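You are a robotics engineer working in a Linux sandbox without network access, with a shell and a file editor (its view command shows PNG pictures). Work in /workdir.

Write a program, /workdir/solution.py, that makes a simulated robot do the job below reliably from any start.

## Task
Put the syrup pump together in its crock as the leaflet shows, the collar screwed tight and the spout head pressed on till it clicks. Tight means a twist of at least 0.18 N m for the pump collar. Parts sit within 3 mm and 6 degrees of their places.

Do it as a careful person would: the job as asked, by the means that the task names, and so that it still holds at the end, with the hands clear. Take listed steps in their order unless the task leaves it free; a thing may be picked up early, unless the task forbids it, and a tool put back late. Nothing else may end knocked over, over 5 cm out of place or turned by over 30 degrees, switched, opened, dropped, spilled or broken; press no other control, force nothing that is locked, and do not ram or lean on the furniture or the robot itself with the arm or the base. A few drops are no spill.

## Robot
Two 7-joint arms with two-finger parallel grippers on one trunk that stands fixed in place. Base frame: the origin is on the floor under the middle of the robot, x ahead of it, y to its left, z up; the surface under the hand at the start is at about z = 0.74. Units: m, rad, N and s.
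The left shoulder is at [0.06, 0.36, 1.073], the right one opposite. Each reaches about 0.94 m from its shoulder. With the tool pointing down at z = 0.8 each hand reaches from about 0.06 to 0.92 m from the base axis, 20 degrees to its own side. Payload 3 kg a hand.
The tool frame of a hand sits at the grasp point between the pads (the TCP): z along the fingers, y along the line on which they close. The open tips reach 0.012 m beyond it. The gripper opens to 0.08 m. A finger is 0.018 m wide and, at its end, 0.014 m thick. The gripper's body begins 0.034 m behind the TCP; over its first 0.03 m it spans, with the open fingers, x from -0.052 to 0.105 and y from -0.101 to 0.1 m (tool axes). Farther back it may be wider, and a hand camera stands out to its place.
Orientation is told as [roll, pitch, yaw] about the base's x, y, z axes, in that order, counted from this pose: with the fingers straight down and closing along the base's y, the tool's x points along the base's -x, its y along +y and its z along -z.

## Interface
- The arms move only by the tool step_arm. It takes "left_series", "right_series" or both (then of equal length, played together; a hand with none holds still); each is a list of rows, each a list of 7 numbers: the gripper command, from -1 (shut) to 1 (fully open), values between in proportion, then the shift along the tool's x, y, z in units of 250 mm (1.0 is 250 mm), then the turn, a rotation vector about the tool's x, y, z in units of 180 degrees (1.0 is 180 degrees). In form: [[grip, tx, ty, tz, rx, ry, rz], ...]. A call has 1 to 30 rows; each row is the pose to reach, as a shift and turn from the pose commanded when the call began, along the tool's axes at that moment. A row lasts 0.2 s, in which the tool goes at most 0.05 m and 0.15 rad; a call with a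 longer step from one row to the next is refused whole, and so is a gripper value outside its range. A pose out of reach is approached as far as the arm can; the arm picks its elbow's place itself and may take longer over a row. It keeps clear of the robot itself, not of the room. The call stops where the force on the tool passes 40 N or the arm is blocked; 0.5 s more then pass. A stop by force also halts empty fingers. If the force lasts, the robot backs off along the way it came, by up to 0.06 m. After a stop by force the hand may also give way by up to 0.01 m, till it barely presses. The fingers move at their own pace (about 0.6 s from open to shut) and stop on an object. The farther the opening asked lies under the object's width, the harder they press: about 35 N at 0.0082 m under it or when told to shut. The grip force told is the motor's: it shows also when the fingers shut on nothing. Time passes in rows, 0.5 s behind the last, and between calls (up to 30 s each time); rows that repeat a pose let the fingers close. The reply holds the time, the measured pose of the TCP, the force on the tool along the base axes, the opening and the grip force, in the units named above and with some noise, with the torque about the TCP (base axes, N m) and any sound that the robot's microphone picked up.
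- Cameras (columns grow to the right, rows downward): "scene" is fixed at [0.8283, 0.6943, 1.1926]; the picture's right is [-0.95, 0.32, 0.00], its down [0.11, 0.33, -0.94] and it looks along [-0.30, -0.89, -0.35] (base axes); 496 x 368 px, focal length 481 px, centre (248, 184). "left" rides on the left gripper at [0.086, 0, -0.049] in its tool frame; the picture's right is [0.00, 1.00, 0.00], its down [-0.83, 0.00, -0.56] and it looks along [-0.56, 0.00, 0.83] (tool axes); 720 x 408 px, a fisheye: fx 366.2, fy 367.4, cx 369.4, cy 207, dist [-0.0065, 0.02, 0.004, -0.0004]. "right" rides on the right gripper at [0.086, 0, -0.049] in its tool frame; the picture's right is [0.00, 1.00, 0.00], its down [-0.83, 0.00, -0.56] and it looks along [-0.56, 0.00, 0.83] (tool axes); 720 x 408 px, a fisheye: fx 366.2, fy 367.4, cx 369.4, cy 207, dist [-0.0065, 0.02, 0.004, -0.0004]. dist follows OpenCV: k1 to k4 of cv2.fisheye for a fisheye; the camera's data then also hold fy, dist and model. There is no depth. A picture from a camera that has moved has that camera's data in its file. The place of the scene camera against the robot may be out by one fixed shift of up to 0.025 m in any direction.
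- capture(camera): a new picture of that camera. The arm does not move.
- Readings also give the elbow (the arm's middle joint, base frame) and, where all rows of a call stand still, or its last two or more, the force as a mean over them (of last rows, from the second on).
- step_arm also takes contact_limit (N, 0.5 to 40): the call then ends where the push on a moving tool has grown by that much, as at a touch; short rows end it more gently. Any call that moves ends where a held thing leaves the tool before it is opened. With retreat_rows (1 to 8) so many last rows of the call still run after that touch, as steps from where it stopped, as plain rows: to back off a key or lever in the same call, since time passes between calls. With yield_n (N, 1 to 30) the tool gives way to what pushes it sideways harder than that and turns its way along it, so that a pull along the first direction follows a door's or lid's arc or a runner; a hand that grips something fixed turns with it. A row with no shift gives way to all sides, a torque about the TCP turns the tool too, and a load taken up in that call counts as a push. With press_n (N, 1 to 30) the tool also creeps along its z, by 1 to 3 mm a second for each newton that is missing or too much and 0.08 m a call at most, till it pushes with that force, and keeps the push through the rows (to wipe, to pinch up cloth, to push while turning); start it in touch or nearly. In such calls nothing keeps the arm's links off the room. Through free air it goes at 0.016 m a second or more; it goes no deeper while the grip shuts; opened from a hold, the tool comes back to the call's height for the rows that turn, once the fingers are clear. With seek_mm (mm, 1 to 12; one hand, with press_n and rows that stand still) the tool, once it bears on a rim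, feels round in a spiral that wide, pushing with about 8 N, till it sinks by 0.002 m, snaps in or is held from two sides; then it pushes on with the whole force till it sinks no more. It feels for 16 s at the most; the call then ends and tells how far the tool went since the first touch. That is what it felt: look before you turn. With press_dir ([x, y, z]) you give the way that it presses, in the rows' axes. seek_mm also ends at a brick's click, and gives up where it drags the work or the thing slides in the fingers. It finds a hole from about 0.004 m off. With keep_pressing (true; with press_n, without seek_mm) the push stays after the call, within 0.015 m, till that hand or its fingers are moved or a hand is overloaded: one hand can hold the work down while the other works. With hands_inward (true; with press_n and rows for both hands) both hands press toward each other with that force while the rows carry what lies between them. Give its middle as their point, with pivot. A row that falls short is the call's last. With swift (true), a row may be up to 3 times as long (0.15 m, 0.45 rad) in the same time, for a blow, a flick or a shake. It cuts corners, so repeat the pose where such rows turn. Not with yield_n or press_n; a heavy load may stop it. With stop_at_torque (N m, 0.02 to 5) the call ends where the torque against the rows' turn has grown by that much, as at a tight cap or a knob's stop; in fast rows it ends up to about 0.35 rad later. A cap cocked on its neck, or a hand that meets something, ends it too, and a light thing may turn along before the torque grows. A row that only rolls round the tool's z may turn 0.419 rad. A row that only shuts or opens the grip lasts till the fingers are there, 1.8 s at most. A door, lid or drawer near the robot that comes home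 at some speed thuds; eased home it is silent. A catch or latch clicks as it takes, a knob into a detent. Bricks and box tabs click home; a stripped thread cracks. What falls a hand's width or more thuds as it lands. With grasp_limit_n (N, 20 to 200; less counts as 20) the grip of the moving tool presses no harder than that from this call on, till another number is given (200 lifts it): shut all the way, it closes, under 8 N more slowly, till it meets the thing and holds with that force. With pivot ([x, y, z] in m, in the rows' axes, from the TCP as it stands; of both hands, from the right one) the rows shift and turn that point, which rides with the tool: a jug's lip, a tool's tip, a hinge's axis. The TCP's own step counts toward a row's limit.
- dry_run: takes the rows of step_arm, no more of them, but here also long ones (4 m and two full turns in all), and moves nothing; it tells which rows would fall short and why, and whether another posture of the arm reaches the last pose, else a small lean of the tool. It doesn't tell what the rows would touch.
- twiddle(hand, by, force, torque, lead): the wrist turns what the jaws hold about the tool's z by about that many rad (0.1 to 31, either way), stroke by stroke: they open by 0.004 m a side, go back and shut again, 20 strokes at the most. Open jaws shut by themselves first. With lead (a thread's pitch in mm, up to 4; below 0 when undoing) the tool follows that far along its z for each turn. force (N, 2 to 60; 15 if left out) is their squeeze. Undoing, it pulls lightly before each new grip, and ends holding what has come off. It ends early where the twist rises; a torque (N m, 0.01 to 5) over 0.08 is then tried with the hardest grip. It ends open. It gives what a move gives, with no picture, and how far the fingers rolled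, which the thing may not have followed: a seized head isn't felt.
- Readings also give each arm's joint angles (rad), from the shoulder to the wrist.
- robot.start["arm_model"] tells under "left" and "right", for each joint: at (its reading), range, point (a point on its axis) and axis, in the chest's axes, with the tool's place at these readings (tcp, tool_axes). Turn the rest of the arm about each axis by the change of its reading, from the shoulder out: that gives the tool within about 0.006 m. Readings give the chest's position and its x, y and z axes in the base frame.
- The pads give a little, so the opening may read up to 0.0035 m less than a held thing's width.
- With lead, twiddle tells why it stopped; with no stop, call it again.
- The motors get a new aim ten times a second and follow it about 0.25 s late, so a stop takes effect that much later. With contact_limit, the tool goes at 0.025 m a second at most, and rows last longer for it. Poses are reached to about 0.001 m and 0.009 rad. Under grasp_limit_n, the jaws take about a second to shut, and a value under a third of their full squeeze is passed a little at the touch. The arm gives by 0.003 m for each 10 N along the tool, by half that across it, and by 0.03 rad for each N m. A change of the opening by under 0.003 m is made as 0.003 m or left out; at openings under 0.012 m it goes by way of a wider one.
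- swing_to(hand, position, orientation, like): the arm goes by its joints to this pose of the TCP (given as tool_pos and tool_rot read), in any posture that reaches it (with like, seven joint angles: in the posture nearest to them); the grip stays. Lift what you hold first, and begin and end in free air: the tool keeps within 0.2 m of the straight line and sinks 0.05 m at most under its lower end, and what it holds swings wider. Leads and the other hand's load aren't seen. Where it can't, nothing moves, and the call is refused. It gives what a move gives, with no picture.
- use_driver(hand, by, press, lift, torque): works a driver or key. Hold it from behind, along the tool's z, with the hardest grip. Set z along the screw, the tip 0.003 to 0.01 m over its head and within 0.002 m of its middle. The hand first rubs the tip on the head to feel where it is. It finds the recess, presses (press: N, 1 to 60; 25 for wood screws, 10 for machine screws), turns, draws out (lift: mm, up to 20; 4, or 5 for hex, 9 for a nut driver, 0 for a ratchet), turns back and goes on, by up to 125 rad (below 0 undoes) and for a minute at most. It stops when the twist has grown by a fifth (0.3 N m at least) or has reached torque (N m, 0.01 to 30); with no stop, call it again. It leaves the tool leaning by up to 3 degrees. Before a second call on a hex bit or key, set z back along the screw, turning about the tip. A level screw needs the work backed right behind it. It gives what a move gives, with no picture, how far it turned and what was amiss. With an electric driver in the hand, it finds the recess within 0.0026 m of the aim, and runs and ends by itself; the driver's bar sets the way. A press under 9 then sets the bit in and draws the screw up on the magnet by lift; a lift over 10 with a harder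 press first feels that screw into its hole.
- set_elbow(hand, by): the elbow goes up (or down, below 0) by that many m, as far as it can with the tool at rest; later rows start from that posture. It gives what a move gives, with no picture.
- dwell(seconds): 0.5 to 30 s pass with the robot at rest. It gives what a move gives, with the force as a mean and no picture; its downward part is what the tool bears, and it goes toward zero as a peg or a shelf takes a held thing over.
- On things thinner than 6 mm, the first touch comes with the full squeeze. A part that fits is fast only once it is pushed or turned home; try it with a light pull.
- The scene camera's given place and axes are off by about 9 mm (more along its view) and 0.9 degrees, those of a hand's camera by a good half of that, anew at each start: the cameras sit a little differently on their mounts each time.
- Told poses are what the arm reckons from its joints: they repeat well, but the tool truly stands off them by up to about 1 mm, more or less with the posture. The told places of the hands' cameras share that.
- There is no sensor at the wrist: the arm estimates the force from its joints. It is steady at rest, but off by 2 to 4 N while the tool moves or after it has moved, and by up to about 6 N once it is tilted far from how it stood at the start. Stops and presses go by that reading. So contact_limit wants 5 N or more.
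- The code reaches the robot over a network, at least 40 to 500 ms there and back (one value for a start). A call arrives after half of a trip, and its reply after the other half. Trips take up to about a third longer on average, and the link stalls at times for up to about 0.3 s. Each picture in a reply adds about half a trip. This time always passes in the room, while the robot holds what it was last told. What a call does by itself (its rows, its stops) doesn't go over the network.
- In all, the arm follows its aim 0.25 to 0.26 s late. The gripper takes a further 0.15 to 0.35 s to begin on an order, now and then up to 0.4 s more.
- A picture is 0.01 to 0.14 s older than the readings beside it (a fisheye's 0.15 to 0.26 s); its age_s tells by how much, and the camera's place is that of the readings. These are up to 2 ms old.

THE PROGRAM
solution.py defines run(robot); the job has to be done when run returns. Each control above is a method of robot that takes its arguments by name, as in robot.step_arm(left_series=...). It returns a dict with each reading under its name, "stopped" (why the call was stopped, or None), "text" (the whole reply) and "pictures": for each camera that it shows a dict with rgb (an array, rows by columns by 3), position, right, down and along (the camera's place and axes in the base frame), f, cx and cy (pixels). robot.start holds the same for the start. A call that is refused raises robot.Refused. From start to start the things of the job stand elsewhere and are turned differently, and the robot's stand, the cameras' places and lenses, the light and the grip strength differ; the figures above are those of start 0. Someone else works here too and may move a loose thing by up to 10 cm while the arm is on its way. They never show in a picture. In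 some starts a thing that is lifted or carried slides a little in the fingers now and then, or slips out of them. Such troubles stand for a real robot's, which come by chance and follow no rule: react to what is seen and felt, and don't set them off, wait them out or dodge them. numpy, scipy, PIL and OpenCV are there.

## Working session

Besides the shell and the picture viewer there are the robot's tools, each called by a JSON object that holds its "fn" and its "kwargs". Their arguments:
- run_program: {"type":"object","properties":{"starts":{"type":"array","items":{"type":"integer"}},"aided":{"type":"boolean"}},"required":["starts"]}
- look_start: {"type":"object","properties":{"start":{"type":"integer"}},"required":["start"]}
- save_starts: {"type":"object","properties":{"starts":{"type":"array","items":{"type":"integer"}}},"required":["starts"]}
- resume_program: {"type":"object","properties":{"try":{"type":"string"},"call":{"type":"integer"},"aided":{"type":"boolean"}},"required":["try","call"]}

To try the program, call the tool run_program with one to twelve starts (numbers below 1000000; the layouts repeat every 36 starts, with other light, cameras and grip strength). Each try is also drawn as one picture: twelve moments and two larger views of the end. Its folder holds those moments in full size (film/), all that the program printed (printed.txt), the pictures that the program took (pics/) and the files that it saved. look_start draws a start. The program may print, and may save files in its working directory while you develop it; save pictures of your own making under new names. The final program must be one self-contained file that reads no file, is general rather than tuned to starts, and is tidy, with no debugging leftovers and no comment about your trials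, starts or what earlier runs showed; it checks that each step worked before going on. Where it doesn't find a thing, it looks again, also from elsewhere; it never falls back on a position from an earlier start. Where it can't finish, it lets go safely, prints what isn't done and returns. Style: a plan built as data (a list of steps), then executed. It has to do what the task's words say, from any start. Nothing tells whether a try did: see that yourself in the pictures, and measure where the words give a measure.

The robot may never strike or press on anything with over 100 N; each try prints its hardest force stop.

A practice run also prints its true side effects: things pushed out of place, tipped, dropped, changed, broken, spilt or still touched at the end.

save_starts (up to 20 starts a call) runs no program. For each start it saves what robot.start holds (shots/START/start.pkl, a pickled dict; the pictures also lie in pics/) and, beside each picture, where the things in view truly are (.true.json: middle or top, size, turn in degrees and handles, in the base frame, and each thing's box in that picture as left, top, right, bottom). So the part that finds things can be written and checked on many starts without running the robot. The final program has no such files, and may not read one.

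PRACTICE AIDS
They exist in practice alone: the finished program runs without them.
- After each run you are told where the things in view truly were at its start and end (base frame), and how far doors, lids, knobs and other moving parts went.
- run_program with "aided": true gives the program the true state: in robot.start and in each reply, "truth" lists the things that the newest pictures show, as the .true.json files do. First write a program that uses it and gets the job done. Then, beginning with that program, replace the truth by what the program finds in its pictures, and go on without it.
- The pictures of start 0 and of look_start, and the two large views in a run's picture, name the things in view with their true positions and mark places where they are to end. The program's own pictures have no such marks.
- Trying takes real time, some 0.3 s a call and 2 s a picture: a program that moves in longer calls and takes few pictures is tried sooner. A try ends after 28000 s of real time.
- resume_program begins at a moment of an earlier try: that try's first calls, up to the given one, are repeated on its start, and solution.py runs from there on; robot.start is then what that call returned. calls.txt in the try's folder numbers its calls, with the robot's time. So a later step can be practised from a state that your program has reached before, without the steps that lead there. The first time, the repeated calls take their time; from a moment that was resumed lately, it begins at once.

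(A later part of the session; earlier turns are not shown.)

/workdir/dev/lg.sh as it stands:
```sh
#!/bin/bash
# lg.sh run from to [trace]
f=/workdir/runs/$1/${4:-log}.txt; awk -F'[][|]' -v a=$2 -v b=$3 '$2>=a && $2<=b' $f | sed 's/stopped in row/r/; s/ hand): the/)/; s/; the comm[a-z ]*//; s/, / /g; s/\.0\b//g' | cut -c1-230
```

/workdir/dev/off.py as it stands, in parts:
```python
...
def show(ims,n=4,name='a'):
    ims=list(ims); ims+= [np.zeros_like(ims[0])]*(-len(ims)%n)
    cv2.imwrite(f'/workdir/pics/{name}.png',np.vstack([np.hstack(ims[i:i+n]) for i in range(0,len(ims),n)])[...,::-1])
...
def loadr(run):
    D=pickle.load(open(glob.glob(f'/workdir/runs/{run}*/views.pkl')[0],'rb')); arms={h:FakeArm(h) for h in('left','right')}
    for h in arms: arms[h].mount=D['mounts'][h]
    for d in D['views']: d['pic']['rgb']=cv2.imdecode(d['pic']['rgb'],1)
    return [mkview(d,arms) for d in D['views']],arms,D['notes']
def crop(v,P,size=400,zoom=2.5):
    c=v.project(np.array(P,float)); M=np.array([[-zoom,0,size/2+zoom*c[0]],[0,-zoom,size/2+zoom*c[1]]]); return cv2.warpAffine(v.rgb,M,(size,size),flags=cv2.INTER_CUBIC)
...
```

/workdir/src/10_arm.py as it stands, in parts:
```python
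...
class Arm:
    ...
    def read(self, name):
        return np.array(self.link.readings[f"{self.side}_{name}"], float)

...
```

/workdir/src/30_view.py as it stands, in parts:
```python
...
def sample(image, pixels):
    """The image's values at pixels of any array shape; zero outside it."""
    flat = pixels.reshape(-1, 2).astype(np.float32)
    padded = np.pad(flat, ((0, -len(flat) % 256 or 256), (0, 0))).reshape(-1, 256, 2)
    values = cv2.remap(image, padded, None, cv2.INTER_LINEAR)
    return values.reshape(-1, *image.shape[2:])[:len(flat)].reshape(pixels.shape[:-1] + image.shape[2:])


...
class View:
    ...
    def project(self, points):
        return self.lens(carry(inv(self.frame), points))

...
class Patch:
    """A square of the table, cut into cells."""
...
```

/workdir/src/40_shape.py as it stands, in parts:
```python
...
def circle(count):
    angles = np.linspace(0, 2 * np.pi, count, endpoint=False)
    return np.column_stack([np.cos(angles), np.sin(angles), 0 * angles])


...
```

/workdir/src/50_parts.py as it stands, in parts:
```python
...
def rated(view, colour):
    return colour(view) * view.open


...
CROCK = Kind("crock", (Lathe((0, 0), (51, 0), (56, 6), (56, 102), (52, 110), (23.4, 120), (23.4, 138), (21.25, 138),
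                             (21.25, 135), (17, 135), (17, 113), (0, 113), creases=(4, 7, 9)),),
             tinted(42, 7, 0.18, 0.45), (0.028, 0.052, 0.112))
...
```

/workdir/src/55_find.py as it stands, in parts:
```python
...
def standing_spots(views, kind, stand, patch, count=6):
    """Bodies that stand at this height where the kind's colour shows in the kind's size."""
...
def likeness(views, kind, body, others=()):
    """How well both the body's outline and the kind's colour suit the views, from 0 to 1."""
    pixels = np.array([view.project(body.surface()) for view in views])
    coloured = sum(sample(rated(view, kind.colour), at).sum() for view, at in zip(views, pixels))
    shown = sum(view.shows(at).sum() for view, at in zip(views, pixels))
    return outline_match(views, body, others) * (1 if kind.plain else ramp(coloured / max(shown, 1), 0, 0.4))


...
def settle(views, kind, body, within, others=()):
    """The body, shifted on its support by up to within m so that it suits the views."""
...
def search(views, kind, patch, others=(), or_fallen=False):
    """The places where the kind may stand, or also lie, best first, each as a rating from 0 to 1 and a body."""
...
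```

```bash
cd /workdir && for s in 0 1 3 9; do echo == $s; grep -h -E "inside|on seat|pushed|examined|candidate|first look|label|tight |press " runs/040_start$s/log.txt | sed 's/stopped in row/r/; s/, / /g; s/\.0\b//g; s/; the comm[a-z ]*//' | cut -c1-190 | head -32; done
```

```text
== 0
[9|15|v1] first look 0.4508 [0.5953 -0.1126 0.74]
[155|224|v30] examined neck seal 0.9337 [0.5072 -0.2616 0.7429] 3.299 || T [0.507 -0.262 0.743] tilt 0 yaw -79 z [0.74 0.746]
[201|294|v37] on seat neck seal 0.7474 [-0.4497 -0.5661 0.9384] [1.6 -0.2 -0] || T [0.601 -0.106 0.879] tilt 2 yaw -34 z [0.875 0.883] err [-0.4 -0.1 -0.1]
[254|384|v43] pushed 0.4 || T [0.601 -0.106 0.829] tilt 0 yaw -140 z [0.773 0.886]
[265|399|v45] on seat barrel 0.6023 [1.4 1.7 0.3] [-1.1 -0.2 -0] || T [0.601 -0.106 0.83] tilt 0 yaw -140 z [0.773 0.886] err [0.8 1.3 -0.2]
[308|463|v51] inside ball -0.07548 0 || T [0.601 -0.106 0.804] tilt 90 yaw 15 z [0.793 0.815] err [1.6 2.3 -1]
[321|481|v53] first look 0.138 [0.5986 -0.0784 0.74]
[324|485|v54] first look 0.2197 [0.5958 -0.1132 0.74]
[328|489|v55] first look 0.1238 [0.5946 -0.0897 0.74]
[331|493|v56] first look 0.2305 [0.6001 -0.0964 0.74]
[386|556|v69] inside ball -0.06543 0 || T [0.601 -0.106 0.804] tilt 90 yaw 15 z [0.793 0.815] err [1.8 2.4 -1]
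[445|625|v83] first look 0.1403 [0.5989 -0.078 0.74]
[448|629|v84] first look 0.6917 [0.6017 -0.1057 0.74]
[502|689|v97] inside ball -0.05472 0 || T [0.601 -0.106 0.804] tilt 90 yaw 15 z [0.793 0.815] err [1.9 2.5 -1]
[561|759|v111] first look 0.2574 [0.6018 -0.0969 0.74]
[615|819|v124] inside ball -0.06465 0 || T [0.601 -0.106 0.804] tilt 90 yaw 15 z [0.793 0.815] err [1.6 2.2 -1]
[666|877|v136] candidate ball 0.1308 [0.7121 -0.6355 0.748] 0 || T [0.601 -0.106 0.804] tilt 90 yaw 15 z [0.793 0.815]
[680|900|v139] examined ball 0 || T [0.601 -0.106 0.804] tilt 90 yaw 15 z [0.793 0.815]
[693|918|v141] first look 0.257 [0.6024 -0.0967 0.74]
[747|979|v154] inside ball -0.06391 0 || T [0.601 -0.106 0.804] tilt 90 yaw 15 z [0.793 0.815] err [1.7 2.7 -1]
[798|1034|v166] candidate ball 0.1259 [0.7119 -0.6352 0.748] 0 || T [0.601 -0.106 0.804] tilt 90 yaw 15 z [0.793 0.815]
[812|1057|v169] examined ball 0 || T [0.601 -0.106 0.804] tilt 90 yaw 15 z [0.793 0.815]
[825|1076|v171] first look 0.268 [0.6019 -0.0972 0.74]
[879|1139|v184] inside ball -0.06139 0 || T [0.601 -0.106 0.804] tilt 90 yaw 15 z [0.793 0.815] err [1.7 2.5 -1]
== 1
[11|16|v1] first look 0.5559 [0.607 -0.0346 0.74]
[159|256|v30] examined neck seal 0.9535 [0.5159 -0.2103 0.7432] 2.297 || T [0.516 -0.211 0.743] tilt 0 yaw 0 z [0.74 0.746]
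[207|338|v37] on seat neck seal 0.8174 [0.3593 -1.0098 1.3771] [0.7 1.2 0] || T [0.601 -0.036 0.879] tilt 2 yaw 2 z [0.875 0.883] err [-0.7 0.5 0.4]
[257|436|v43] pushed 0.7 || T [0.601 -0.035 0.829] tilt 0 yaw 128 z [0.773 0.885]
[269|454|v45] on seat barrel 0.7004 [1 1.6 0.8] [-1.2 0 0] || T [0.601 -0.035 0.83] tilt 0 yaw 128 z [0.774 0.886] err [-0.6 1.1 0.3]
[313|531|v51] inside ball 0.09872 0 || T [0.601 -0.035 0.804] tilt 156 yaw -117 z [0.792 0.815] err [0.4 2.5 -1]
[326|554|v53] first look 0.7603 [0.6 -0.0343 0.74]
[380|630|v66] inside ball 0.1033 0 || T [0.601 -0.035 0.804] tilt 156 yaw -117 z [0.792 0.815] err [0.4 2.6 -1]
[385|636|v67] inside ball 0.101 0 || T [0.601 -0.035 0.804] tilt 156 yaw -117 z [0.792 0.815] err [0.6 2.4 -1]
[428|715|v73] inside spring 0.04728 0.4914 || T [0.601 -0.034 0.826] tilt 0 yaw 48 z [0.801 0.851] err [0.5 1.3 -1]
[494|822|v80] on seat plunger 0.7404 [-0.4199 -0.9965 1.0977] [-0.2 0.2 -0] || T [0.601 -0.035 0.89] tilt 0 yaw -164 z [0.851 0.93] err [-0.5 1 0.6]
[494|822|v80] grasp collar screw tight left 0.7209 0 0
[542|908|v87] on seat collar 0.8293 [-0.3 -0.4 9.8] [1.8 0.3 -0] || T [0.601 -0.035 0.888] tilt 0 yaw -57 z [0.876 0.9] err [-0.7 0.7 1.2]
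[581|1115|v88] tight r 5 (right hand): the torque grew by the amount asked[0 -0.3 0] || T [0.601 -0.035 0.879] tilt 0 yaw -59 z [0.867 0.891]
[582|1120|v88] tight r 10 (right hand): the torque grew by the amount asked[-0.2 -0 -0.1] || T [0.601 -0.032 0.879] tilt 0 yaw -67 z [0.867 0.891]
[596|1143|v90] on seat collar 0.7869 [-0 0.1 -0] [0.1 0.4 0] || T [0.601 -0.032 0.879] tilt 0 yaw -67 z [0.867 0.891] err [-1 0.3 0.4]
[643|1231|v97] on seat portion ring 0.7681 [0.4 0.8 1.5] [-1.1 -1.1 -0] || T [0.602 -0.032 0.899] tilt 0 yaw 140 z [0.891 0.906] err [-1.6 0.8 1]
[649|1241|v98] label 132.5 0.9893 || T [0.601 -0.033 0.809] tilt 0 yaw -138 z [0.74 0.878] err [-1.6 0.9 -0] dyaw 0.5
[685|1303|v103] press 10 [0.601 -0.0314 0.9441] None
[686|1306|v103] press 20 [0.6012 -0.0317 0.9382] snap
[700|1329|v105] on seat spout head 0.6527 [0.7309 -0.0544 0.8713] [-0.7 1.5 0.5] || T [0.582 -0.012 0.932] tilt 1 yaw -137 z [0.916 0.948] err [-0.7 0.7 0.6] dyaw -0
== 3
[10|15|v1] first look 0.4525 [0.6648 0.0349 0.74]
[159|243|v30] examined neck seal 0.9055 [0.5361 -0.1588 0.7427] 3.321 || T [0.537 -0.159 0.743] tilt 0 yaw -144 z [0.74 0.746]
[208|326|v37] on seat neck seal 0.8148 [0.5869 -0.3349 1.4214] [0.2 2.1 -0] || T [0.672 0.035 0.879] tilt 3 yaw -9 z [0.875 0.884] err [0.2 0.3 0.4]
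[259|414|v43] pushed 0 || T [0.672 0.036 0.829] tilt 0 yaw -75 z [0.773 0.885]
[271|431|v45] on seat barrel 0.6543 [2.1 -2 0.6] [0.3 1.6 -0] || T [0.672 0.036 0.83] tilt 0 yaw -75 z [0.773 0.886] err [1 -1.1 0]
[283|449|v47] first look 0.6852 [0.6716 0.0358 0.74]
[341|521|v61] on seat barrel 0.6652 [2 -2.2 0.5] [0.5 1.6 -0] || T [0.672 0.036 0.83] tilt 0 yaw -75 z [0.773 0.886] err [1.2 -1.3 -0.1]
[392|607|v67] pushed 0 || T [0.672 0.036 0.829] tilt 0 yaw -110 z [0.773 0.885]
[404|624|v69] on seat barrel 0.6643 [0.9 -2 0.5] [0.4 1.1 -0] || T [0.672 0.036 0.829] tilt 0 yaw -110 z [0.773 0.886] err [-0.4 -0.9 1]
[446|684|v75] inside ball 0.1471 0 || T [0.671 0.035 0.803] tilt 149 yaw 88 z [0.791 0.816] err [1.5 -1.7 0]
[485|749|v81] inside spring 0.05488 0.6081 || T [0.672 0.034 0.825] tilt 0 yaw 66 z [0.8 0.851] err [0.5 -0.8 0]
[547|844|v88] on seat plunger 0.7475 [0.2 1.1 0.9] [0 0 -0] || T [0.672 0.035 0.89] tilt 0 yaw 16 z [0.85 0.93] err [0.6 -0 0.4]
[547|844|v88] grasp collar screw tight right 0.7344 0 0
[594|929|v95] on seat collar 0.7939 [0.2 -0.1 9.2] [-0.1 0.1 0] || T [0.672 0.036 0.888] tilt 0 yaw -114 z [0.876 0.9] err [-0.4 -0.3 0.6]
[633|1111|v96] tight r 9 (left hand): the torque grew by the amount asked[0 0.1 -0.1] || T [0.672 0.036 0.879] tilt 0 yaw -123 z [0.867 0.891]
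[634|1114|v96] tight r 6 (left hand): the torque grew by the amount asked[0 0 0] || T [0.672 0.036 0.879] tilt 0 yaw -126 z [0.867 0.891]
[648|1134|v98] on seat collar 0.7977 [-0.1 -0 -0] [0.2 -0.1 0] || T [0.672 0.036 0.879] tilt 0 yaw -126 z [0.867 0.891] err [0 0.3 0.4]
[694|1216|v105] on seat portion ring 0.77 [1 -0.5 0.3] [1.1 0.9 -0] || T [0.673 0.036 0.899] tilt 0 yaw -112 z [0.891 0.906] err [0.1 -0 -0.2]
[699|1223|v106] label 137 0.9977 || T [0.672 0.036 0.809] tilt 0 yaw -133 z [0.74 0.878] err [0.2 0.3 -0] dyaw 0
[733|1274|v111] press 10 [0.6723 0.0354 0.9451] None
[734|1276|v111] press 20 [0.6731 0.0352 0.9395] snap
[748|1295|v113] on seat spout head 0.6872 [0.8 -0.8 0.2] [0.3 1.1 0.3] || T [0.652 0.054 0.932] tilt 1 yaw -132 z [0.916 0.948] err [0.2 0.7 0.2] dyaw -0.7
== 9
[10|15|v1] first look 0.5938 [0.5988 -0.1073 0.74]
[146|207|v29] first look 0.7789 [0.6014 -0.1058 0.74]
[205|276|v43] on seat neck seal 0 [0.2 -0 0.1] [-2.2 0 -0] || T [0.431 -0.09 0.743] tilt 180 yaw -8 z [0.74 0.746] err [170.5 -15.9 135.1]
[205|276|v43] candidate neck seal 0.83 [0.43 -0.0904 0.7428] 0 || T [0.431 -0.09 0.743] tilt 180 yaw -8 z [0.74 0.746]
[205|276|v43] candidate neck seal 0.2335 [0.2 -0.5 0.8] 60 || T [0.431 -0.09 0.743] tilt 180 yaw -8 z [0.74 0.746]
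[205|276|v43] candidate neck seal 0.1547 [0.3798 -0.5971 0.7591] 60 || T [0.431 -0.09 0.743] tilt 180 yaw -8 z [0.74 0.746]
[205|276|v43] candidate neck seal 0.1435 [0.536 -0.5287 0.749] 18 || T [0.431 -0.09 0.743] tilt 180 yaw -8 z [0.74 0.746]
[220|309|v46] examined neck seal 0.9537 [0.4313 -0.0905 0.7439] 1.341 || T [0.431 -0.09 0.743] tilt 180 yaw -8 z [0.74 0.746]
[264|378|v53] on seat neck seal 0.8522 [0.2 0.7 1.8] [-1 0.5 0] || T [0.601 -0.105 0.879] tilt 179 yaw -56 z [0.875 0.883] err [0.4 -0.3 0.8]
[336|485|v59] pushed 0.1 || T [0.602 -0.105 0.829] tilt 0 yaw -41 z [0.773 0.885]
[347|500|v61] on seat barrel 0.7417 [0.3 2.8 0.7] [-0.7 -0.9 -0] || T [0.602 -0.105 0.829] tilt 0 yaw -41 z [0.773 0.885] err [-0.4 0.8 1.2]
[360|517|v63] first look 0.7509 [0.6008 -0.1061 0.74]
[419|583|v77] on seat barrel 0.725 [2.2 1.9 0.8] [-1.1 0.2 0] || T [0.602 -0.105 0.829] tilt 0 yaw -41 z [0.773 0.885] err [0.6 0.4 1.3]
[488|679|v83] pushed 0.3 || T [0.601 -0.107 0.829] tilt 0 yaw -34 z [0.773 0.885]
[499|694|v85] on seat barrel 0.7031 [1.8 1.1 0.5] [-1.5 -0.1 0] || T [0.601 -0.107 0.829] tilt 0 yaw -34 z [0.773 0.885] err [1.1 1.1 1]
[543|759|v91] inside ball 0.1805 0 || T [0.601 -0.107 0.803] tilt 52 yaw -55 z [0.79 0.817] err [2.3 2.4 -0]
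[635|881|v98] first look 0.7453 [0.6013 -0.1058 0.74]
[689|940|v111] inside spring 0.1826 0.07476 || T [0.667 0.258 0.765] tilt 0 yaw -79 z [0.74 0.79] err [-63.6 -362.7 60]
[689|940|v111] candidate spring 0.7382 [0.6655 0.2586 0.765] 0 || T [0.667 0.258 0.765] tilt 0 yaw -79 z [0.74 0.79]
[689|940|v111] candidate spring 0.3036 [0.9722 0.3193 0.7517] 90 || T [0.667 0.258 0.765] tilt 0 yaw -79 z [0.74 0.79]
[689|940|v111] candidate spring 0.2904 [1.0501 0.2644 0.7517] 90 || T [0.667 0.258 0.765] tilt 0 yaw -79 z [0.74 0.79]
[689|940|v111] candidate spring 0.2041 [0.9875 -0.2561 0.765] 0 || T [0.667 0.258 0.765] tilt 0 yaw -79 z [0.74 0.79]
[705|968|v114] examined spring 0.8406 [0.6661 0.2578 0.765] 0 || T [0.667 0.258 0.765] tilt 0 yaw -79 z [0.74 0.79]
[797|1086|v121] first look 0.752 [0.6012 -0.106 0.74]
[851|1148|v134] inside spring 0.1907 0.09796 || T [0.666 0.261 0.765] tilt 0 yaw -82 z [0.74 0.79] err [-62.5 -365.5 60]
[851|1148|v134] candidate spring 0.7485 [0.665 0.2616 0.765] 0 || T [0.666 0.261 0.765] tilt 0 yaw -82 z [0.74 0.79]
[851|1148|v134] candidate spring 0.3323 [1.0516 0.262 0.7517] 90 || T [0.666 0.261 0.765] tilt 0 yaw -82 z [0.74 0.79]
[851|1148|v134] candidate spring 0.302 [0.9718 0.3203 0.7517] 90 || T [0.666 0.261 0.765] tilt 0 yaw -82 z [0.74 0.79]
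[851|1148|v134] candidate spring 0.1845 [0.9867 -0.2552 0.765] 0 || T [0.666 0.261 0.765] tilt 0 yaw -82 z [0.74 0.79]
[867|1175|v137] examined spring 0.8332 [0.6656 0.2606 0.765] 0 || T [0.666 0.261 0.765] tilt 0 yaw -82 z [0.74 0.79]
[930|1260|v143] inside spring 0.1196 0.4909 || T [0.601 -0.107 0.825] tilt 0 yaw -80 z [0.8 0.85] err [2.4 2.5 0]
[1018|1378|v150] first look 0.7482 [0.6009 -0.1061 0.74]
```

```bash
cd /workdir && dev/lg.sh 040_start9 570 620 | grep -v found | cut -c1-200; echo; dev/lg.sh 040_start9 960 1000 | cut -c1-200
```

```text
[570|802|v95] in hand 0.432 [-0.2 -0 0] [-0.1 0 -0] 0.6418 [-0.2 0.1 -3.9]
[570|802|v95] held spring || T [0.605 -0.104 0.933] tilt 0 yaw -69 z [0.908 0.959] err [-0.9 -1.4 -1.4]
[570|802|v95] crock 0.7991 [-1.5 -0.6 0] || T [0.601 -0.106 0.809] tilt 0 yaw -135 z [0.74 0.878] err [-1 -0.3 -0] dyaw 1
[573|804|v96] in hand 0.6634 [0 -0 0] [0 -0 0] 0.631 [0 0.1 0.2]
[573|804|v96] held spring || T [0.602 -0.103 0.933] tilt 1 yaw -69 z [0.908 0.958] err [-0.5 -1.6 -1.7]
[573|804|v96] crock 0.7965 [-0 -0 0] || T [0.601 -0.106 0.809] tilt 0 yaw -135 z [0.74 0.878] err [-1.1 -0.3 -0] dyaw 1
[575|807|v96]   stop step_arm r 7 (left) force on the tool changed by as much as was askedNone [0.6021 -0.1055 0.9382] [2.5 0.3 -1.8] 0.023
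[576|808|v96]   stop step_arm r 3 (left) force on the tool changed by as much as was askedNone [0.602 -0.1056 0.9382] [2.4 0.4 -1.5] 0.023
[576|808|v96] lowered spring 33.42 [0.3 -0.7] || T [0.603 -0.104 0.91] tilt 1 yaw -69 z [0.885 0.936]
[577|809|v96] holds spring 0.023
[581|813|v96]   stop step_arm r 5 (left) force on the tool changed by as much as was askedNone [0.6036 -0.1052 0.9379] [1.7 0.6 -1.7] 0.023
[582|814|v96]   stop step_arm r 3 (left) force on the tool changed by as much as was askedNone [0.6036 -0.1054 0.9379] [1.8 0.4 -2.3] 0.023
[582|814|v96] lowered spring 33.12 [1.9 -0.5] || T [0.604 -0.104 0.91] tilt 1 yaw -69 z [0.885 0.936]
[583|816|v96] holds spring 0.023
[587|819|v96]   stop step_arm r 5 (left) force on the tool changed by as much as was askedNone [0.601 -0.1037 0.9381] [1.4 0.7 -1.9] 0.023
[588|821|v96]   stop step_arm r 4 (left) force on the tool changed by as much as was askedNone [0.601 -0.104 0.938] [1.6 0.6 -1] 0.023
[588|821|v96] lowered spring 33.22 [-0.7 0.9] || T [0.602 -0.102 0.91] tilt 2 yaw -70 z [0.885 0.936]
[589|822|v96] holds spring 0.023
[593|826|v96]   stop step_arm r 6 (left) force on the tool changed by as much as was askedNone [0.6015 -0.1062 0.9379] [1.8 0.7 -0.9] 0.023
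[594|827|v96]   stop step_arm r 3 (left) force on the tool changed by as much as was askedNone [0.6015 -0.1065 0.9378] [1.8 0.5 -1] 0.023
[594|827|v96] lowered spring 33.02 [-0.2 -1.6] || T [0.602 -0.104 0.91] tilt 4 yaw -70 z [0.884 0.936]
[595|828|v96] holds spring 0.023
[599|832|v96]   stop step_arm r 5 (left) force on the tool changed by as much as was askedNone [0.6026 -0.1039 0.938] [2.5 0 -1.5] 0.023
[600|833|v96]   stop step_arm r 3 (left) force on the tool changed by as much as was askedNone [0.6027 -0.1042 0.938] [2.5 0 -0.8] 0.023
[600|833|v96] lowered spring 33.22 [1 0.7] || T [0.603 -0.101 0.911] tilt 4 yaw -70 z [0.884 0.937]
[601|835|v96] holds spring 0.023
[605|839|v96]   stop step_arm r 5 (left) force on the tool changed by as much as was askedNone [0.5999 -0.1054 0.9377] [2.4 1.1 -1.5] 0.023
[606|840|v96]   stop step_arm r 4 (left) force on the tool changed by as much as was askedNone [0.6 -0.1053 0.9376] [2.3 0.7 -1.9] 0.023
[606|840|v96] lowered spring 32.82 [-1.7 -0.4] || T [0.6 -0.102 0.91] tilt 5 yaw -70 z [0.884 0.936]
[607|841|v96] holds spring 0.023
[611|845|v96]   stop step_arm r 5 (left) force on the tool changed by as much as was askedNone [0.6024 -0.1062 0.9379] [2.1 0.8 -0.9] 0.023
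[612|846|v96]   stop step_arm r 3 (left) force on the tool changed by as much as was askedNone [0.6024 -0.1063 0.9379] [1.8 0.7 -0.9] 0.0227
[612|846|v96] lowered spring 33.12 [0.7 -1.4] || T [0.603 -0.103 0.91] tilt 6 yaw -70 z [0.884 0.937]
[613|847|v96] holds spring 0.0227
[613|847|v96] TROUBLE the spring doesn't go in || T [0.603 -0.103 0.91] tilt 6 yaw -70 z [0.884 0.937]
[615|850|v96] carry 0.9528 0.8548 10

[960|1304|v148]   stop step_arm r 6 (right) force on the tool changed by as much as was askedNone [0.6028 -0.1047 0.9414] [-1.1 -1.9 -0.1] 0.012
[961|1305|v148]   stop step_arm r 3 (right) force on the tool changed by as much as was askedNone [0.6028 -0.1047 0.9413] [-1.4 -1.2 0.2] 0.012
[961|1305|v148] lowered plunger 32.56 [-0.1 -0.1] || T [0.603 -0.105 0.923] tilt 0 yaw 83 z [0.884 0.963]
[962|1306|v148] holds plunger 0.012
[964|1308|v148]   stop step_arm r 4 (right) force on the tool changed by as much as was askedNone [0.604 -0.1048 0.9419] [-0.2 0.7 0.7] 0.012
[965|1310|v148]   stop step_arm r 3 (right) force on the tool changed by as much as was askedNone [0.6039 -0.1048 0.9418] [-0.3 0.6 0.5] 0.012
[965|1310|v148] lowered plunger 33.06 [1 -0.2] || T [0.604 -0.105 0.924] tilt 1 yaw 83 z [0.884 0.963]
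[966|1311|v148] holds plunger 0.012
[970|1314|v148]   stop step_arm r 5 (right) force on the tool changed by as much as was askedNone [0.6023 -0.1035 0.9415] [-1.1 -1.2 1.3] 0.012
[971|1316|v148]   stop step_arm r 3 (right) force on the tool changed by as much as was askedNone [0.6022 -0.1036 0.9414] [-1.3 -1.8 1] 0.012
[971|1316|v148] lowered plunger 32.66 [-0.7 1] || T [0.602 -0.104 0.923] tilt 0 yaw 83 z [0.884 0.963]
[972|1317|v148] holds plunger 0.012
[976|1321|v148]   stop step_arm r 5 (right) force on the tool changed by as much as was askedNone [0.6023 -0.1058 0.9402] [-0.9 -0.4 -0.1] 0.012
[977|1322|v148]   stop step_arm r 3 (right) force on the tool changed by as much as was askedNone [0.6022 -0.1057 0.9399] [-0.7 -0.4 0.4] 0.012
[977|1322|v148] lowered plunger 31.16 [-0.7 -1.1] || T [0.602 -0.106 0.922] tilt 0 yaw 83 z [0.882 0.961]
[978|1323|v148] holds plunger 0.012
[982|1327|v148]   stop step_arm r 3 (right) force on the tool changed by as much as was askedNone [0.6032 -0.1036 0.9418] [-1.2 -1.6 -0.1] 0.012
[983|1328|v148]   stop step_arm r 3 (right) force on the tool changed by as much as was askedNone [0.6031 -0.1037 0.9417] [-0.7 -0.8 0.2] 0.012
[983|1328|v148] lowered plunger 32.96 [0.2 0.9] || T [0.603 -0.104 0.924] tilt 0 yaw 83 z [0.884 0.963]
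[984|1329|v148] holds plunger 0.012
[988|1333|v148]   stop step_arm r 6 (right) force on the tool changed by as much as was askedNone [0.602 -0.1046 0.9403] [0.7 -0.1 -0.1] 0.012
[989|1334|v148]   stop step_arm r 3 (right) force on the tool changed by as much as was askedNone [0.602 -0.1047 0.9402] [0.7 -0.4 -0.1] 0.012
[989|1334|v148] lowered plunger 31.46 [-0.9 -0.1] || T [0.602 -0.105 0.922] tilt 0 yaw 83 z [0.883 0.962]
[990|1336|v148] holds plunger 0.012
[994|1339|v148]   stop step_arm r 5 (right) force on the tool changed by as much as was askedNone [0.6027 -0.1054 0.9406] [-2.1 -0.4 2.3] 0.012
[995|1341|v148]   stop step_arm r 3 (right) force on the tool changed by as much as was askedNone [0.6028 -0.1055 0.9406] [-2.1 -0.8 1.9] 0.012
[995|1341|v148] lowered plunger 31.86 [-0.1 -0.9] || T [0.603 -0.106 0.922] tilt 1 yaw 83 z [0.883 0.962]
[996|1342|v148] holds plunger 0.012
[996|1342|v148] TROUBLE the plunger doesn't go in || T [0.603 -0.106 0.922] tilt 1 yaw 83 z [0.883 0.962]
[998|1344|v148] carry 0.9854 0.8577 6
```

```bash
cd /workdir && cat > dev/v2.py <<'E'
exec(open('/workdir/dev/off.py').read())
ims=[]
for r,i in (('040_start0',51),('040_start1',51),('040_start3',75),('040_start9',91)):
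    V,a,N=loadr(r); v=V[i]; c=v.d['T']['syrup crock']['centre']; im=crop(v,[*c[:2],0.885],size=300,zoom=3.5); ims.append(im)
ims+= [np.clip((im/255.)**0.5*300,0,255).astype('u1') for im in ims]
show(ims,4)
E
python3 dev/v2.py
```

```text
(no output)
```

View /workdir/pics/a.png

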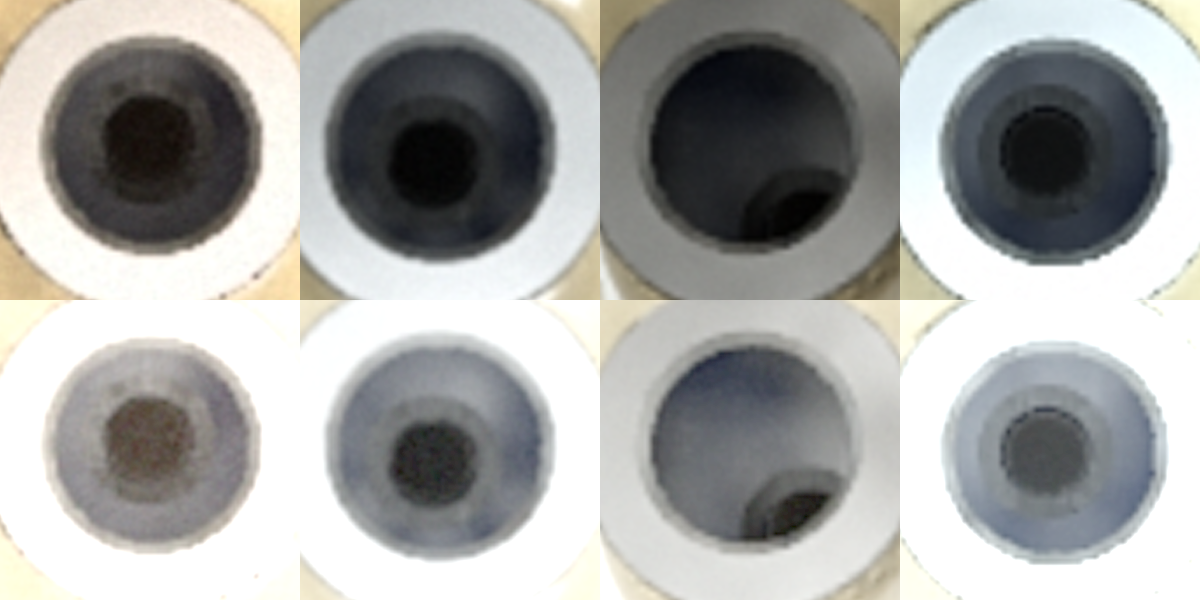

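```bash
cd /workdir && grep -h -E "inspect (barrel|ball)" runs/033_start*/log.txt /dev/null | cut -c1-60; grep -l "inspect ball" runs/*/log.txt; cat > dev/v2.py <<'E'
exec(open('/workdir/dev/off.py').read())
import re
A,B=[],[]
for f in sorted(glob.glob('runs/03*/log.txt')):
    t=open(f).read(); m=[re.search(r'\|v(\d+)\] inspect '+k,t) for k in('barrel','ball')]
    if not all(m): continue
    V,a,N=loadr(f.split('/')[1])
    for L,x in zip((A,B),m):
        v=V[int(x[1])]; c=v.d['T']['pump barrel']['centre']; im=crop(v,[*c[:2],0.885],size=260,zoom=3.2); L.append(np.clip((im/255.)**0.5*300,0,255).astype('u1'))
show(A[:5]+B[:5],len(A[:5]))
E
python3 dev/v2.py
```

```text
[241|341|v44] inspect barrel 0.5725 [0.2, -0.5, 0.4] [0.2, 0
[282|397|v51] inspect ball 0 [0.0, 0.0, 0.0] [0.0, 0.0, 0.0]
[311|458|v59] inspect barrel 0.6289 [0.1, 0.1, 1.6] [-0.3, 0
[353|518|v66] inspect ball 0 [0.0, 0.0, 0.0] [0.0, 0.0, 0.0]
[236|359|v42] inspect barrel 0.6761 [0.1, -0.1, 1.2] [-0.1, 
[279|424|v49] inspect ball 0 [0.0, 0.0, 0.0] [0.0, 0.0, 0.0]
runs/032_start0/log.txt
runs/032_start27/log.txt
runs/033_start27/log.txt
runs/033_start3/log.txt
runs/033_start4/log.txt
```

View /workdir/pics/a.png

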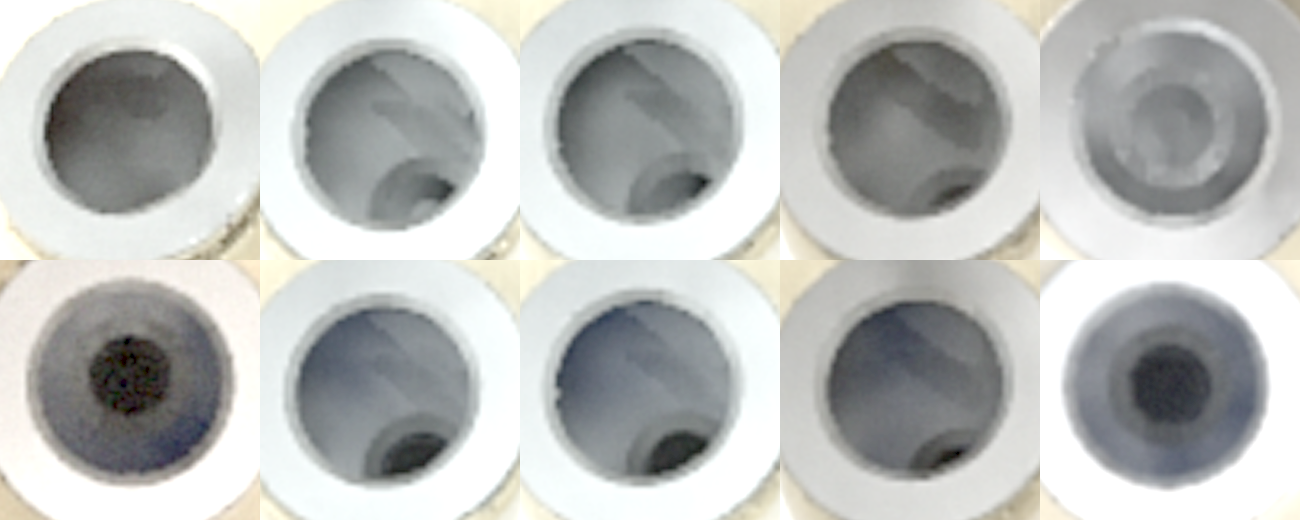

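```bash
cd /workdir && cat > dev/v3.py <<'E'
exec(open('/workdir/dev/off.py').read())
import re
def meas(v):
    c=v.d['T']['pump barrel']['centre']; P=np.array([*c[:2],0.8845])+np.multiply.outer(np.arange(0.002,0.012,0.001),circle(40))
    px=sample(cv2.GaussianBlur(v.smooth,(0,0),2),v.project(P)).reshape(-1,3)
    r,g,b=px.T; A=np.c_[r,np.ones(len(r))]; res=b-A@np.linalg.lstsq(A,b,rcond=None)[0]
    l=np.log((b+10)/(r+10))
    return f"res {res.std():.2f} rel {res.std()/(px.mean()+10):.3f} spread {np.ptp(np.percentile(l,[5,95])):.3f} mean {px.mean():.0f}"
for f in sorted(glob.glob('runs/03*/log.txt')+glob.glob('runs/04*/log.txt')):
    t=open(f).read(); m=[re.search(r'\|v(\d+)\] (?:inspect|on seat|inside) '+k,t) for k in('barrel','ball')]
    if not all(m): continue
    V,a,N=loadr(f.split('/')[1])
    print(f[5:16],'NO',meas(V[int(m[0][1])]),' YES',meas(V[int(m[1][1])]))
E
python3 dev/v3.py
```

```text
032_start0/ NO res 0.44 rel 0.009 spread 0.113 mean 38  YES res 2.92 rel 0.092 spread 0.339 mean 22
032_start27 NO res 0.28 rel 0.004 spread 0.014 mean 62  YES res 2.48 rel 0.042 spread 0.181 mean 49
033_start27 NO res 0.32 rel 0.005 spread 0.020 mean 55  YES res 2.99 rel 0.051 spread 0.220 mean 48
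033_start3/ NO res 0.45 rel 0.009 spread 0.034 mean 40  YES res 1.70 rel 0.040 spread 0.215 mean 32
033_start4/ NO res 0.37 rel 0.005 spread 0.020 mean 61  YES res 2.19 rel 0.058 spread 0.152 mean 28
040_start0/ NO res 0.73 rel 0.031 spread 0.120 mean 14  YES res 2.45 rel 0.047 spread 0.354 mean 42
040_start1/ NO res 0.35 rel 0.013 spread 0.065 mean 18  YES res 2.20 rel 0.052 spread 0.190 mean 32
040_start3/ NO res 0.32 rel 0.013 spread 0.048 mean 14  YES res 2.30 rel 0.054 spread 0.283 mean 32
040_start9/ NO res 0.42 rel 0.016 spread 0.061 mean 16  YES res 3.67 rel 0.069 spread 0.230 mean 43
```

```bash
cd /workdir && cat > dev/v4.py <<'E'
exec(open('/workdir/dev/off.py').read())
V,a,N=loadr('040_start0'); ims=[]
for i in (52,53,54):
    v=V[i]; ims+=[cv2.resize(v.rgb,(480,272))]
for i in (52,53,54):
    v=V[i]; ims+=[cv2.resize(np.dstack([rated(v,CROCK.colour)*255]*3).astype('u1'),(480,272))]
show(ims,3)
P=Patch((0.6,0),0.55,0.004)
for vs in (V[0:2],V[52:54],V[52:55]):
    for b in standing_spots(vs,CROCK,0,P)[:2]:
        print(b.foot,[ (round(likeness(vs,CROCK,c),2),c.foot) for c in (settle(vs,CROCK,b,w) for w in (0.008,0.025))])
E
python3 dev/v4.py
```

```text
[ 0.594 -0.114  0.74 ] [(np.float64(0.75), array([ 0.6013, -0.1058,  0.74  ])), (np.float64(0.76), array([ 0.6013, -0.1058,  0.74  ]))]
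[ 0.726 -0.222  0.74 ] [(np.float64(0.03), array([ 0.7222, -0.2161,  0.74  ])), (np.float64(0.03), array([ 0.722 , -0.2161,  0.74  ]))]
[ 0.594 -0.078  0.74 ] [(np.float64(0.14), array([ 0.5986, -0.0784,  0.74  ])), (np.float64(0.73), array([ 0.6023, -0.1055,  0.74  ]))]
[ 0.722 -0.222  0.74 ] [(np.float64(0.02), array([ 0.7253, -0.2216,  0.74  ])), (np.float64(0.01), array([ 0.6983, -0.207 ,  0.74  ]))]
[ 0.586 -0.122  0.74 ] [(np.float64(0.22), array([ 0.5958, -0.1132,  0.74  ])), (np.float64(0.69), array([ 0.6016, -0.1058,  0.74  ]))]
[ 0.722 -0.222  0.74 ] [(np.float64(0.02), array([ 0.7253, -0.2216,  0.74  ])), (np.float64(0.01), array([ 0.6983, -0.207 ,  0.74  ]))]
```

View /workdir/pics/a.png

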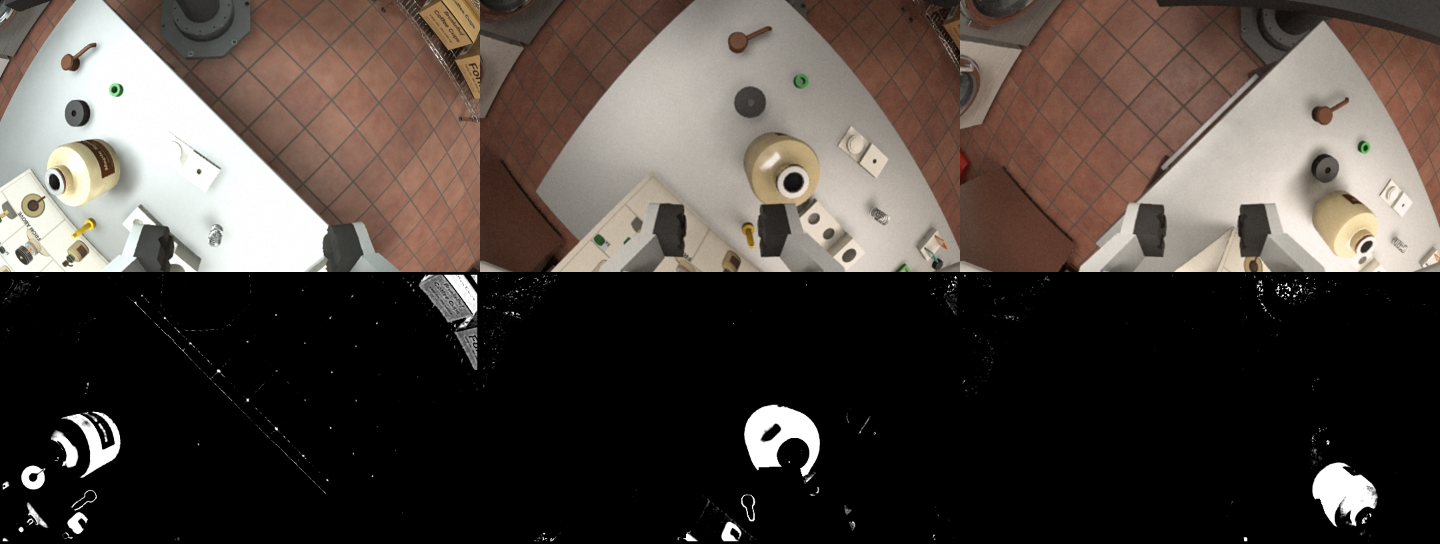

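```bash
cd /workdir && for s in 1 3 9; do echo == $s; grep -h -E "twiddle|tight r|tight None|\] crock" runs/040_start$s/log.txt | grep -A9 -B1 "\] twiddle" | sed 's/stopped in row/r/; s/, / /g; s/\.0\b//g; s/; the comm[a-z ]*//; s/the twist at the wrist rose to the torque asked for/ROSE/' | grep -v " stop " | cut -c1-170 | head -13; grep -B2 -A2 "stop_at_torque" runs/040_start$s/trace.txt | cut -c1-150 | sed 's/, / /g'; done
```

```text
== 1
[547|916|v88] crock 0.8046 [-0.3 0.1 0] || T [0.601 -0.035 0.809] tilt 0 yaw -135 z [0.74 0.878] err [-0.9 0.9 -0] dyaw 0
[554|953|v88] twiddle 3.002 None [0.6002 -0.0346 0.9057] || T [0.601 -0.035 0.887] tilt 0 yaw 131 z [0.875 0.899]
[558|985|v88] twiddle 3.002 None [0.6004 -0.0343 0.9043] || T [0.601 -0.035 0.886] tilt 0 yaw -40 z [0.874 0.898]
[562|1007|v88] twiddle 3.002 None [0.6002 -0.0343 0.9022] || T [0.601 -0.035 0.884] tilt 0 yaw 147 z [0.872 0.896]
[566|1032|v88] twiddle 3.002 None [0.6003 -0.0345 0.9008] || T [0.601 -0.035 0.883] tilt 0 yaw -24 z [0.871 0.895]
[570|1057|v88] twiddle 3.002 None [0.6 -0.0344 0.8992] || T [0.601 -0.035 0.881] tilt 0 yaw 164 z [0.869 0.893]
[574|1090|v88] twiddle 3.002 None [0.6002 -0.0339 0.8987] || T [0.601 -0.034 0.88] tilt 0 yaw -7 z [0.868 0.892]
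[578|1108|v88] twiddle 0.716 ROSE [0.5999 -0.0343 0.8972] || T [0.601 -0.035 0.879] tilt 0 yaw -56 z [0.867 0.891]
[596|1143|v90] crock 0.8714 [0 2.3 0] || T [0.601 -0.032 0.809] tilt 0 yaw -138 z [0.74 0.878] err [-0.9 0.2 -0] dyaw 3
[621|1198|v94] crock 0.8488 [0.1 0.1 0] || T [0.601 -0.032 0.809] tilt 0 yaw -138 z [0.74 0.878] err [-0.8 0.3 -0] dyaw 3
[624|1200|v95] crock 0.8669 [-0.1 -0.1 0] || T [0.601 -0.032 0.809] tilt 0 yaw -138 z [0.74 0.878] err [-0.9 0.2 -0] dyaw 3
[643|1231|v97] crock 0.8473 [-0.2 -0 0] || T [0.601 -0.033 0.809] tilt 0 yaw -138 z [0.74 0.878] err [-1 1.2 -0] dyaw 3
[649|1241|v98] crock 0.8238 [-0.6 -0.2 0] || T [0.601 -0.033 0.809] tilt 0 yaw -138 z [0.74 0.878] err [-1.6 0.9 -0] dyaw 3
[579|1110.2] step_arm 4 grasp_limit_n=200 r [0.5999 -0.0343 0.8971] [0.002 -0.007 0.867] [1.2 0.3 0.3] 0.0535 30.4 Mz -0.2   T [0.601 -0.035 0
[580|1113.0] step_arm 10 press_n=20 r [0.6003 -0.0339 0.8955] [0.0 -0.012 0.867] [-6.4 -2.7 21.2] 0.0535 30.7 Mz -0.26   T [0.601 -0.035 0.879
[581|1115.2] step_arm 30 press_n=20 stop_at_torque=0.4 r [0.6003 -0.0338 0.8954] [0.0 -0.014 0.791] [-0.1 -0.5 0.8] 0.0535 30.1 Mz 0.0 stopped i
[582|1119.6] step_arm 12 press_n=20 stop_at_torque=0.4 r [0.6006 -0.0315 0.8953] [0.002 -0.018 0.632] [1.9 1.5 -0.3] 0.0535 31.1 Mz -0.11 stoppe
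[583|1121.3] step_arm 1  r [0.6006 -0.0315 0.8953] [0.002 -0.019 0.632] [2.3 1.5 -0.3] 0.0535 30.7 Mz -0.11   T [0.601 -0.032 0.879] 0 -67.0
[584|1123.8] step_arm 3  r [0.601 -0.0313 0.8956] [0.002 -0.019 0.632] [1.4 0.7 -0.6] 0.0762 0.0 Mz -0.11   T [0.601 -0.032 0.879] 0 -67.0
== 3
[599|936|v96] crock 0.7743 [-0 0 0] || T [0.672 0.036 0.809] tilt 0 yaw -134 z [0.74 0.878] err [-0.5 -0.2 -0] dyaw -1.5
[608|957|v96] twiddle 3.002 None [0.6715 0.035 0.9048] || T [0.672 0.036 0.887] tilt 0 yaw 74 z [0.875 0.899]
[612|976|v96] twiddle 3.002 None [0.6729 0.0353 0.9038] || T [0.672 0.036 0.886] tilt 0 yaw -98 z [0.874 0.898]
[616|994|v96] twiddle 3.002 None [0.6721 0.0361 0.9014] || T [0.672 0.036 0.884] tilt 0 yaw 90 z [0.872 0.896]
[619|1020|v96] twiddle 3.002 None [0.6721 0.0361 0.9007] || T [0.672 0.036 0.883] tilt 0 yaw -81 z [0.871 0.895]
[622|1046|v96] twiddle 3.002 None [0.6721 0.0359 0.8991] || T [0.672 0.036 0.881] tilt 0 yaw 107 z [0.869 0.893]
[626|1082|v96] twiddle 3.002 None [0.6718 0.0357 0.8983] || T [0.672 0.036 0.88] tilt 0 yaw -64 z [0.868 0.892]
[630|1103|v96] twiddle 0.716 ROSE [0.6716 0.0364 0.8966] || T [0.672 0.036 0.879] tilt 0 yaw -116 z [0.867 0.891]
[648|1134|v98] crock 0.8276 [0.6 0.5 0] || T [0.672 0.036 0.809] tilt 0 yaw -133 z [0.74 0.878] err [0.1 0.3 -0] dyaw -2.5
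[672|1182|v102] crock 0.8026 [-0 -0.1 0] || T [0.672 0.036 0.809] tilt 0 yaw -133 z [0.74 0.878] err [0 0.2 -0] dyaw -2.5
[675|1185|v103] crock 0.7809 [0.2 -0 0] || T [0.672 0.036 0.809] tilt 0 yaw -133 z [0.74 0.878] err [0.3 0.2 -0] dyaw -2.5
[694|1216|v105] crock 0.8518 [-0.2 0.1 0] || T [0.672 0.036 0.809] tilt 0 yaw -133 z [0.74 0.878] err [0.1 0.3 -0] dyaw -2.5
[699|1223|v106] crock 0.8062 [0.1 -0.1 0] || T [0.672 0.036 0.809] tilt 0 yaw -133 z [0.74 0.878] err [0.2 0.3 -0] dyaw -2.5
[631|1105.0] step_arm 4 grasp_limit_n=200 l [0.6716 0.0364 0.8967] [-0.004 -0.005 -1.166] [3.3 -1.2 -1.1] 0.0538 26.7 Mz -0.05   T [0.672 0.036
[632|1107.6] step_arm 10 press_n=20 l [0.6719 0.0361 0.8948] [0.0 -0.009 -1.166] [-6.8 4.9 20.7] 0.0538 26.7 Mz -0.02   T [0.672 0.036 0.879] 
[633|1111.2] step_arm 30 press_n=20 stop_at_torque=0.4 l [0.6721 0.0362 0.8947] [0.002 -0.01 -1.297] [1.7 -0.8 -0.6] 0.0538 27.3 Mz -0.08 stoppe
[634|1113.7] step_arm 12 press_n=20 stop_at_torque=0.4 l [0.6723 0.036 0.8947] [0.0 -0.014 -1.36] [-1.9 0.5 2.9] 0.0538 27.4 Mz 0.04 stopped in 
[635|1114.6] step_arm 1  l [0.6723 0.036 0.8947] [0.0 -0.014 -1.36] [-2.2 1.0 1.4] 0.0538 27.2 Mz 0.02   T [0.672 0.036 0.879] 0 -126.0
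[636|1116.3] step_arm 3  l [0.6725 0.0361 0.8952] [0.0 -0.014 -1.36] [1.6 -0.2 -0.1] 0.0756 0.1 Mz 0.04   T [0.672 0.036 0.879] 0 -126.0
== 9
[1216|1651|v182] crock 0.8353 [-0.1 0.1 0] || T [0.601 -0.106 0.809] tilt 0 yaw -135 z [0.74 0.878] err [0.6 0.1 -0] dyaw 0.5
[1223|1686|v182] twiddle 3.002 None [0.6009 -0.106 0.9056] || T [0.601 -0.106 0.887] tilt 0 yaw -154 z [0.875 0.899]
[1227|1718|v182] twiddle 3.002 None [0.6016 -0.1061 0.9034] || T [0.601 -0.106 0.886] tilt 0 yaw 34 z [0.874 0.898]
[1231|1742|v182] twiddle 3.002 None [0.6012 -0.1061 0.9019] || T [0.601 -0.106 0.884] tilt 0 yaw -138 z [0.872 0.896]
[1235|1774|v182] twiddle 3.002 None [0.6018 -0.1061 0.9013] || T [0.601 -0.106 0.883] tilt 0 yaw 50 z [0.871 0.895]
[1239|1807|v182] twiddle 3.002 None [0.6011 -0.106 0.8993] || T [0.601 -0.106 0.881] tilt 0 yaw -122 z [0.869 0.893]
[1243|1839|v182] twiddle 3.002 None [0.601 -0.1062 0.897] || T [0.601 -0.106 0.88] tilt 0 yaw 66 z [0.868 0.892]
[1247|1858|v182] twiddle 0.559 ROSE [0.6017 -0.1058 0.898] || T [0.601 -0.106 0.879] tilt 0 yaw 17 z [0.867 0.891]
[1265|1891|v184] crock 0.8833 [-0.2 0.6 0] || T [0.601 -0.105 0.809] tilt 0 yaw -136 z [0.74 0.878] err [0.4 -0.3 -0] dyaw 1.5
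[1289|1937|v188] crock 0.8607 [-0.2 -0 0] || T [0.601 -0.105 0.809] tilt 0 yaw -136 z [0.74 0.878] err [0.2 -0.3 -0] dyaw 1.5
[1292|1939|v189] crock 0.8705 [-0.2 -0 0] || T [0.601 -0.105 0.809] tilt 0 yaw -136 z [0.74 0.878] err [0.1 -0.3 -0] dyaw 1.5
[1311|1968|v191] crock 0.8668 [0.4 0.1 0] || T [0.601 -0.105 0.809] tilt 0 yaw -136 z [0.74 0.878] err [0.5 -0.3 -0] dyaw 1.5
[1317|1977|v192] crock 0.8045 [-1.9 0.3 0] || T [0.601 -0.105 0.809] tilt 0 yaw -136 z [0.74 0.878] err [-1.4 0 -0] dyaw 1.5
[1248|1860.3] step_arm 4 grasp_limit_n=200 r [0.6017 -0.1058 0.898] [-0.003 -0.002 0.843] [-3.1 -1.5 1.9] 0.0537 37.5 Mz 0.2   T [0.601 -0.106,
[1249|1862.9] step_arm 10 press_n=20 r [0.6018 -0.1058 0.898] [-0.003 -0.004 0.843] [-10.0 -5.0 20.0] 0.0537 38.0 Mz 0.23   T [0.601 -0.106 0.
[1250|1869.6] step_arm 30 press_n=20 stop_at_torque=0.4 r [0.6017 -0.105 0.8976] [-0.001 -0.007 0.436] [-1.3 -1.5 0.1] 0.0537 37.9 Mz 0.0 stoppe
[1251|1870.6] step_arm 12 press_n=20 stop_at_torque=0.4 r [0.6016 -0.105 0.8975] [-0.002 -0.01 0.424] [-3.2 -1.0 1.5] 0.0537 38.0 Mz -0.05 stopp
[1252|1871.4] step_arm 1  r [0.6016 -0.105 0.8976] [-0.002 -0.011 0.429] [-1.7 -0.9 0.4] 0.0537 37.9 Mz -0.05   T [0.601 -0.105 0.879] 0 -6.0
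[1253|1873.3] step_arm 3  r [0.6016 -0.105 0.8984] [-0.002 -0.011 0.438] [-1.2 -0.8 1.3] 0.0757 0.0 Mz 0.14   T [0.601 -0.105 0.879] 0 -6.0
```

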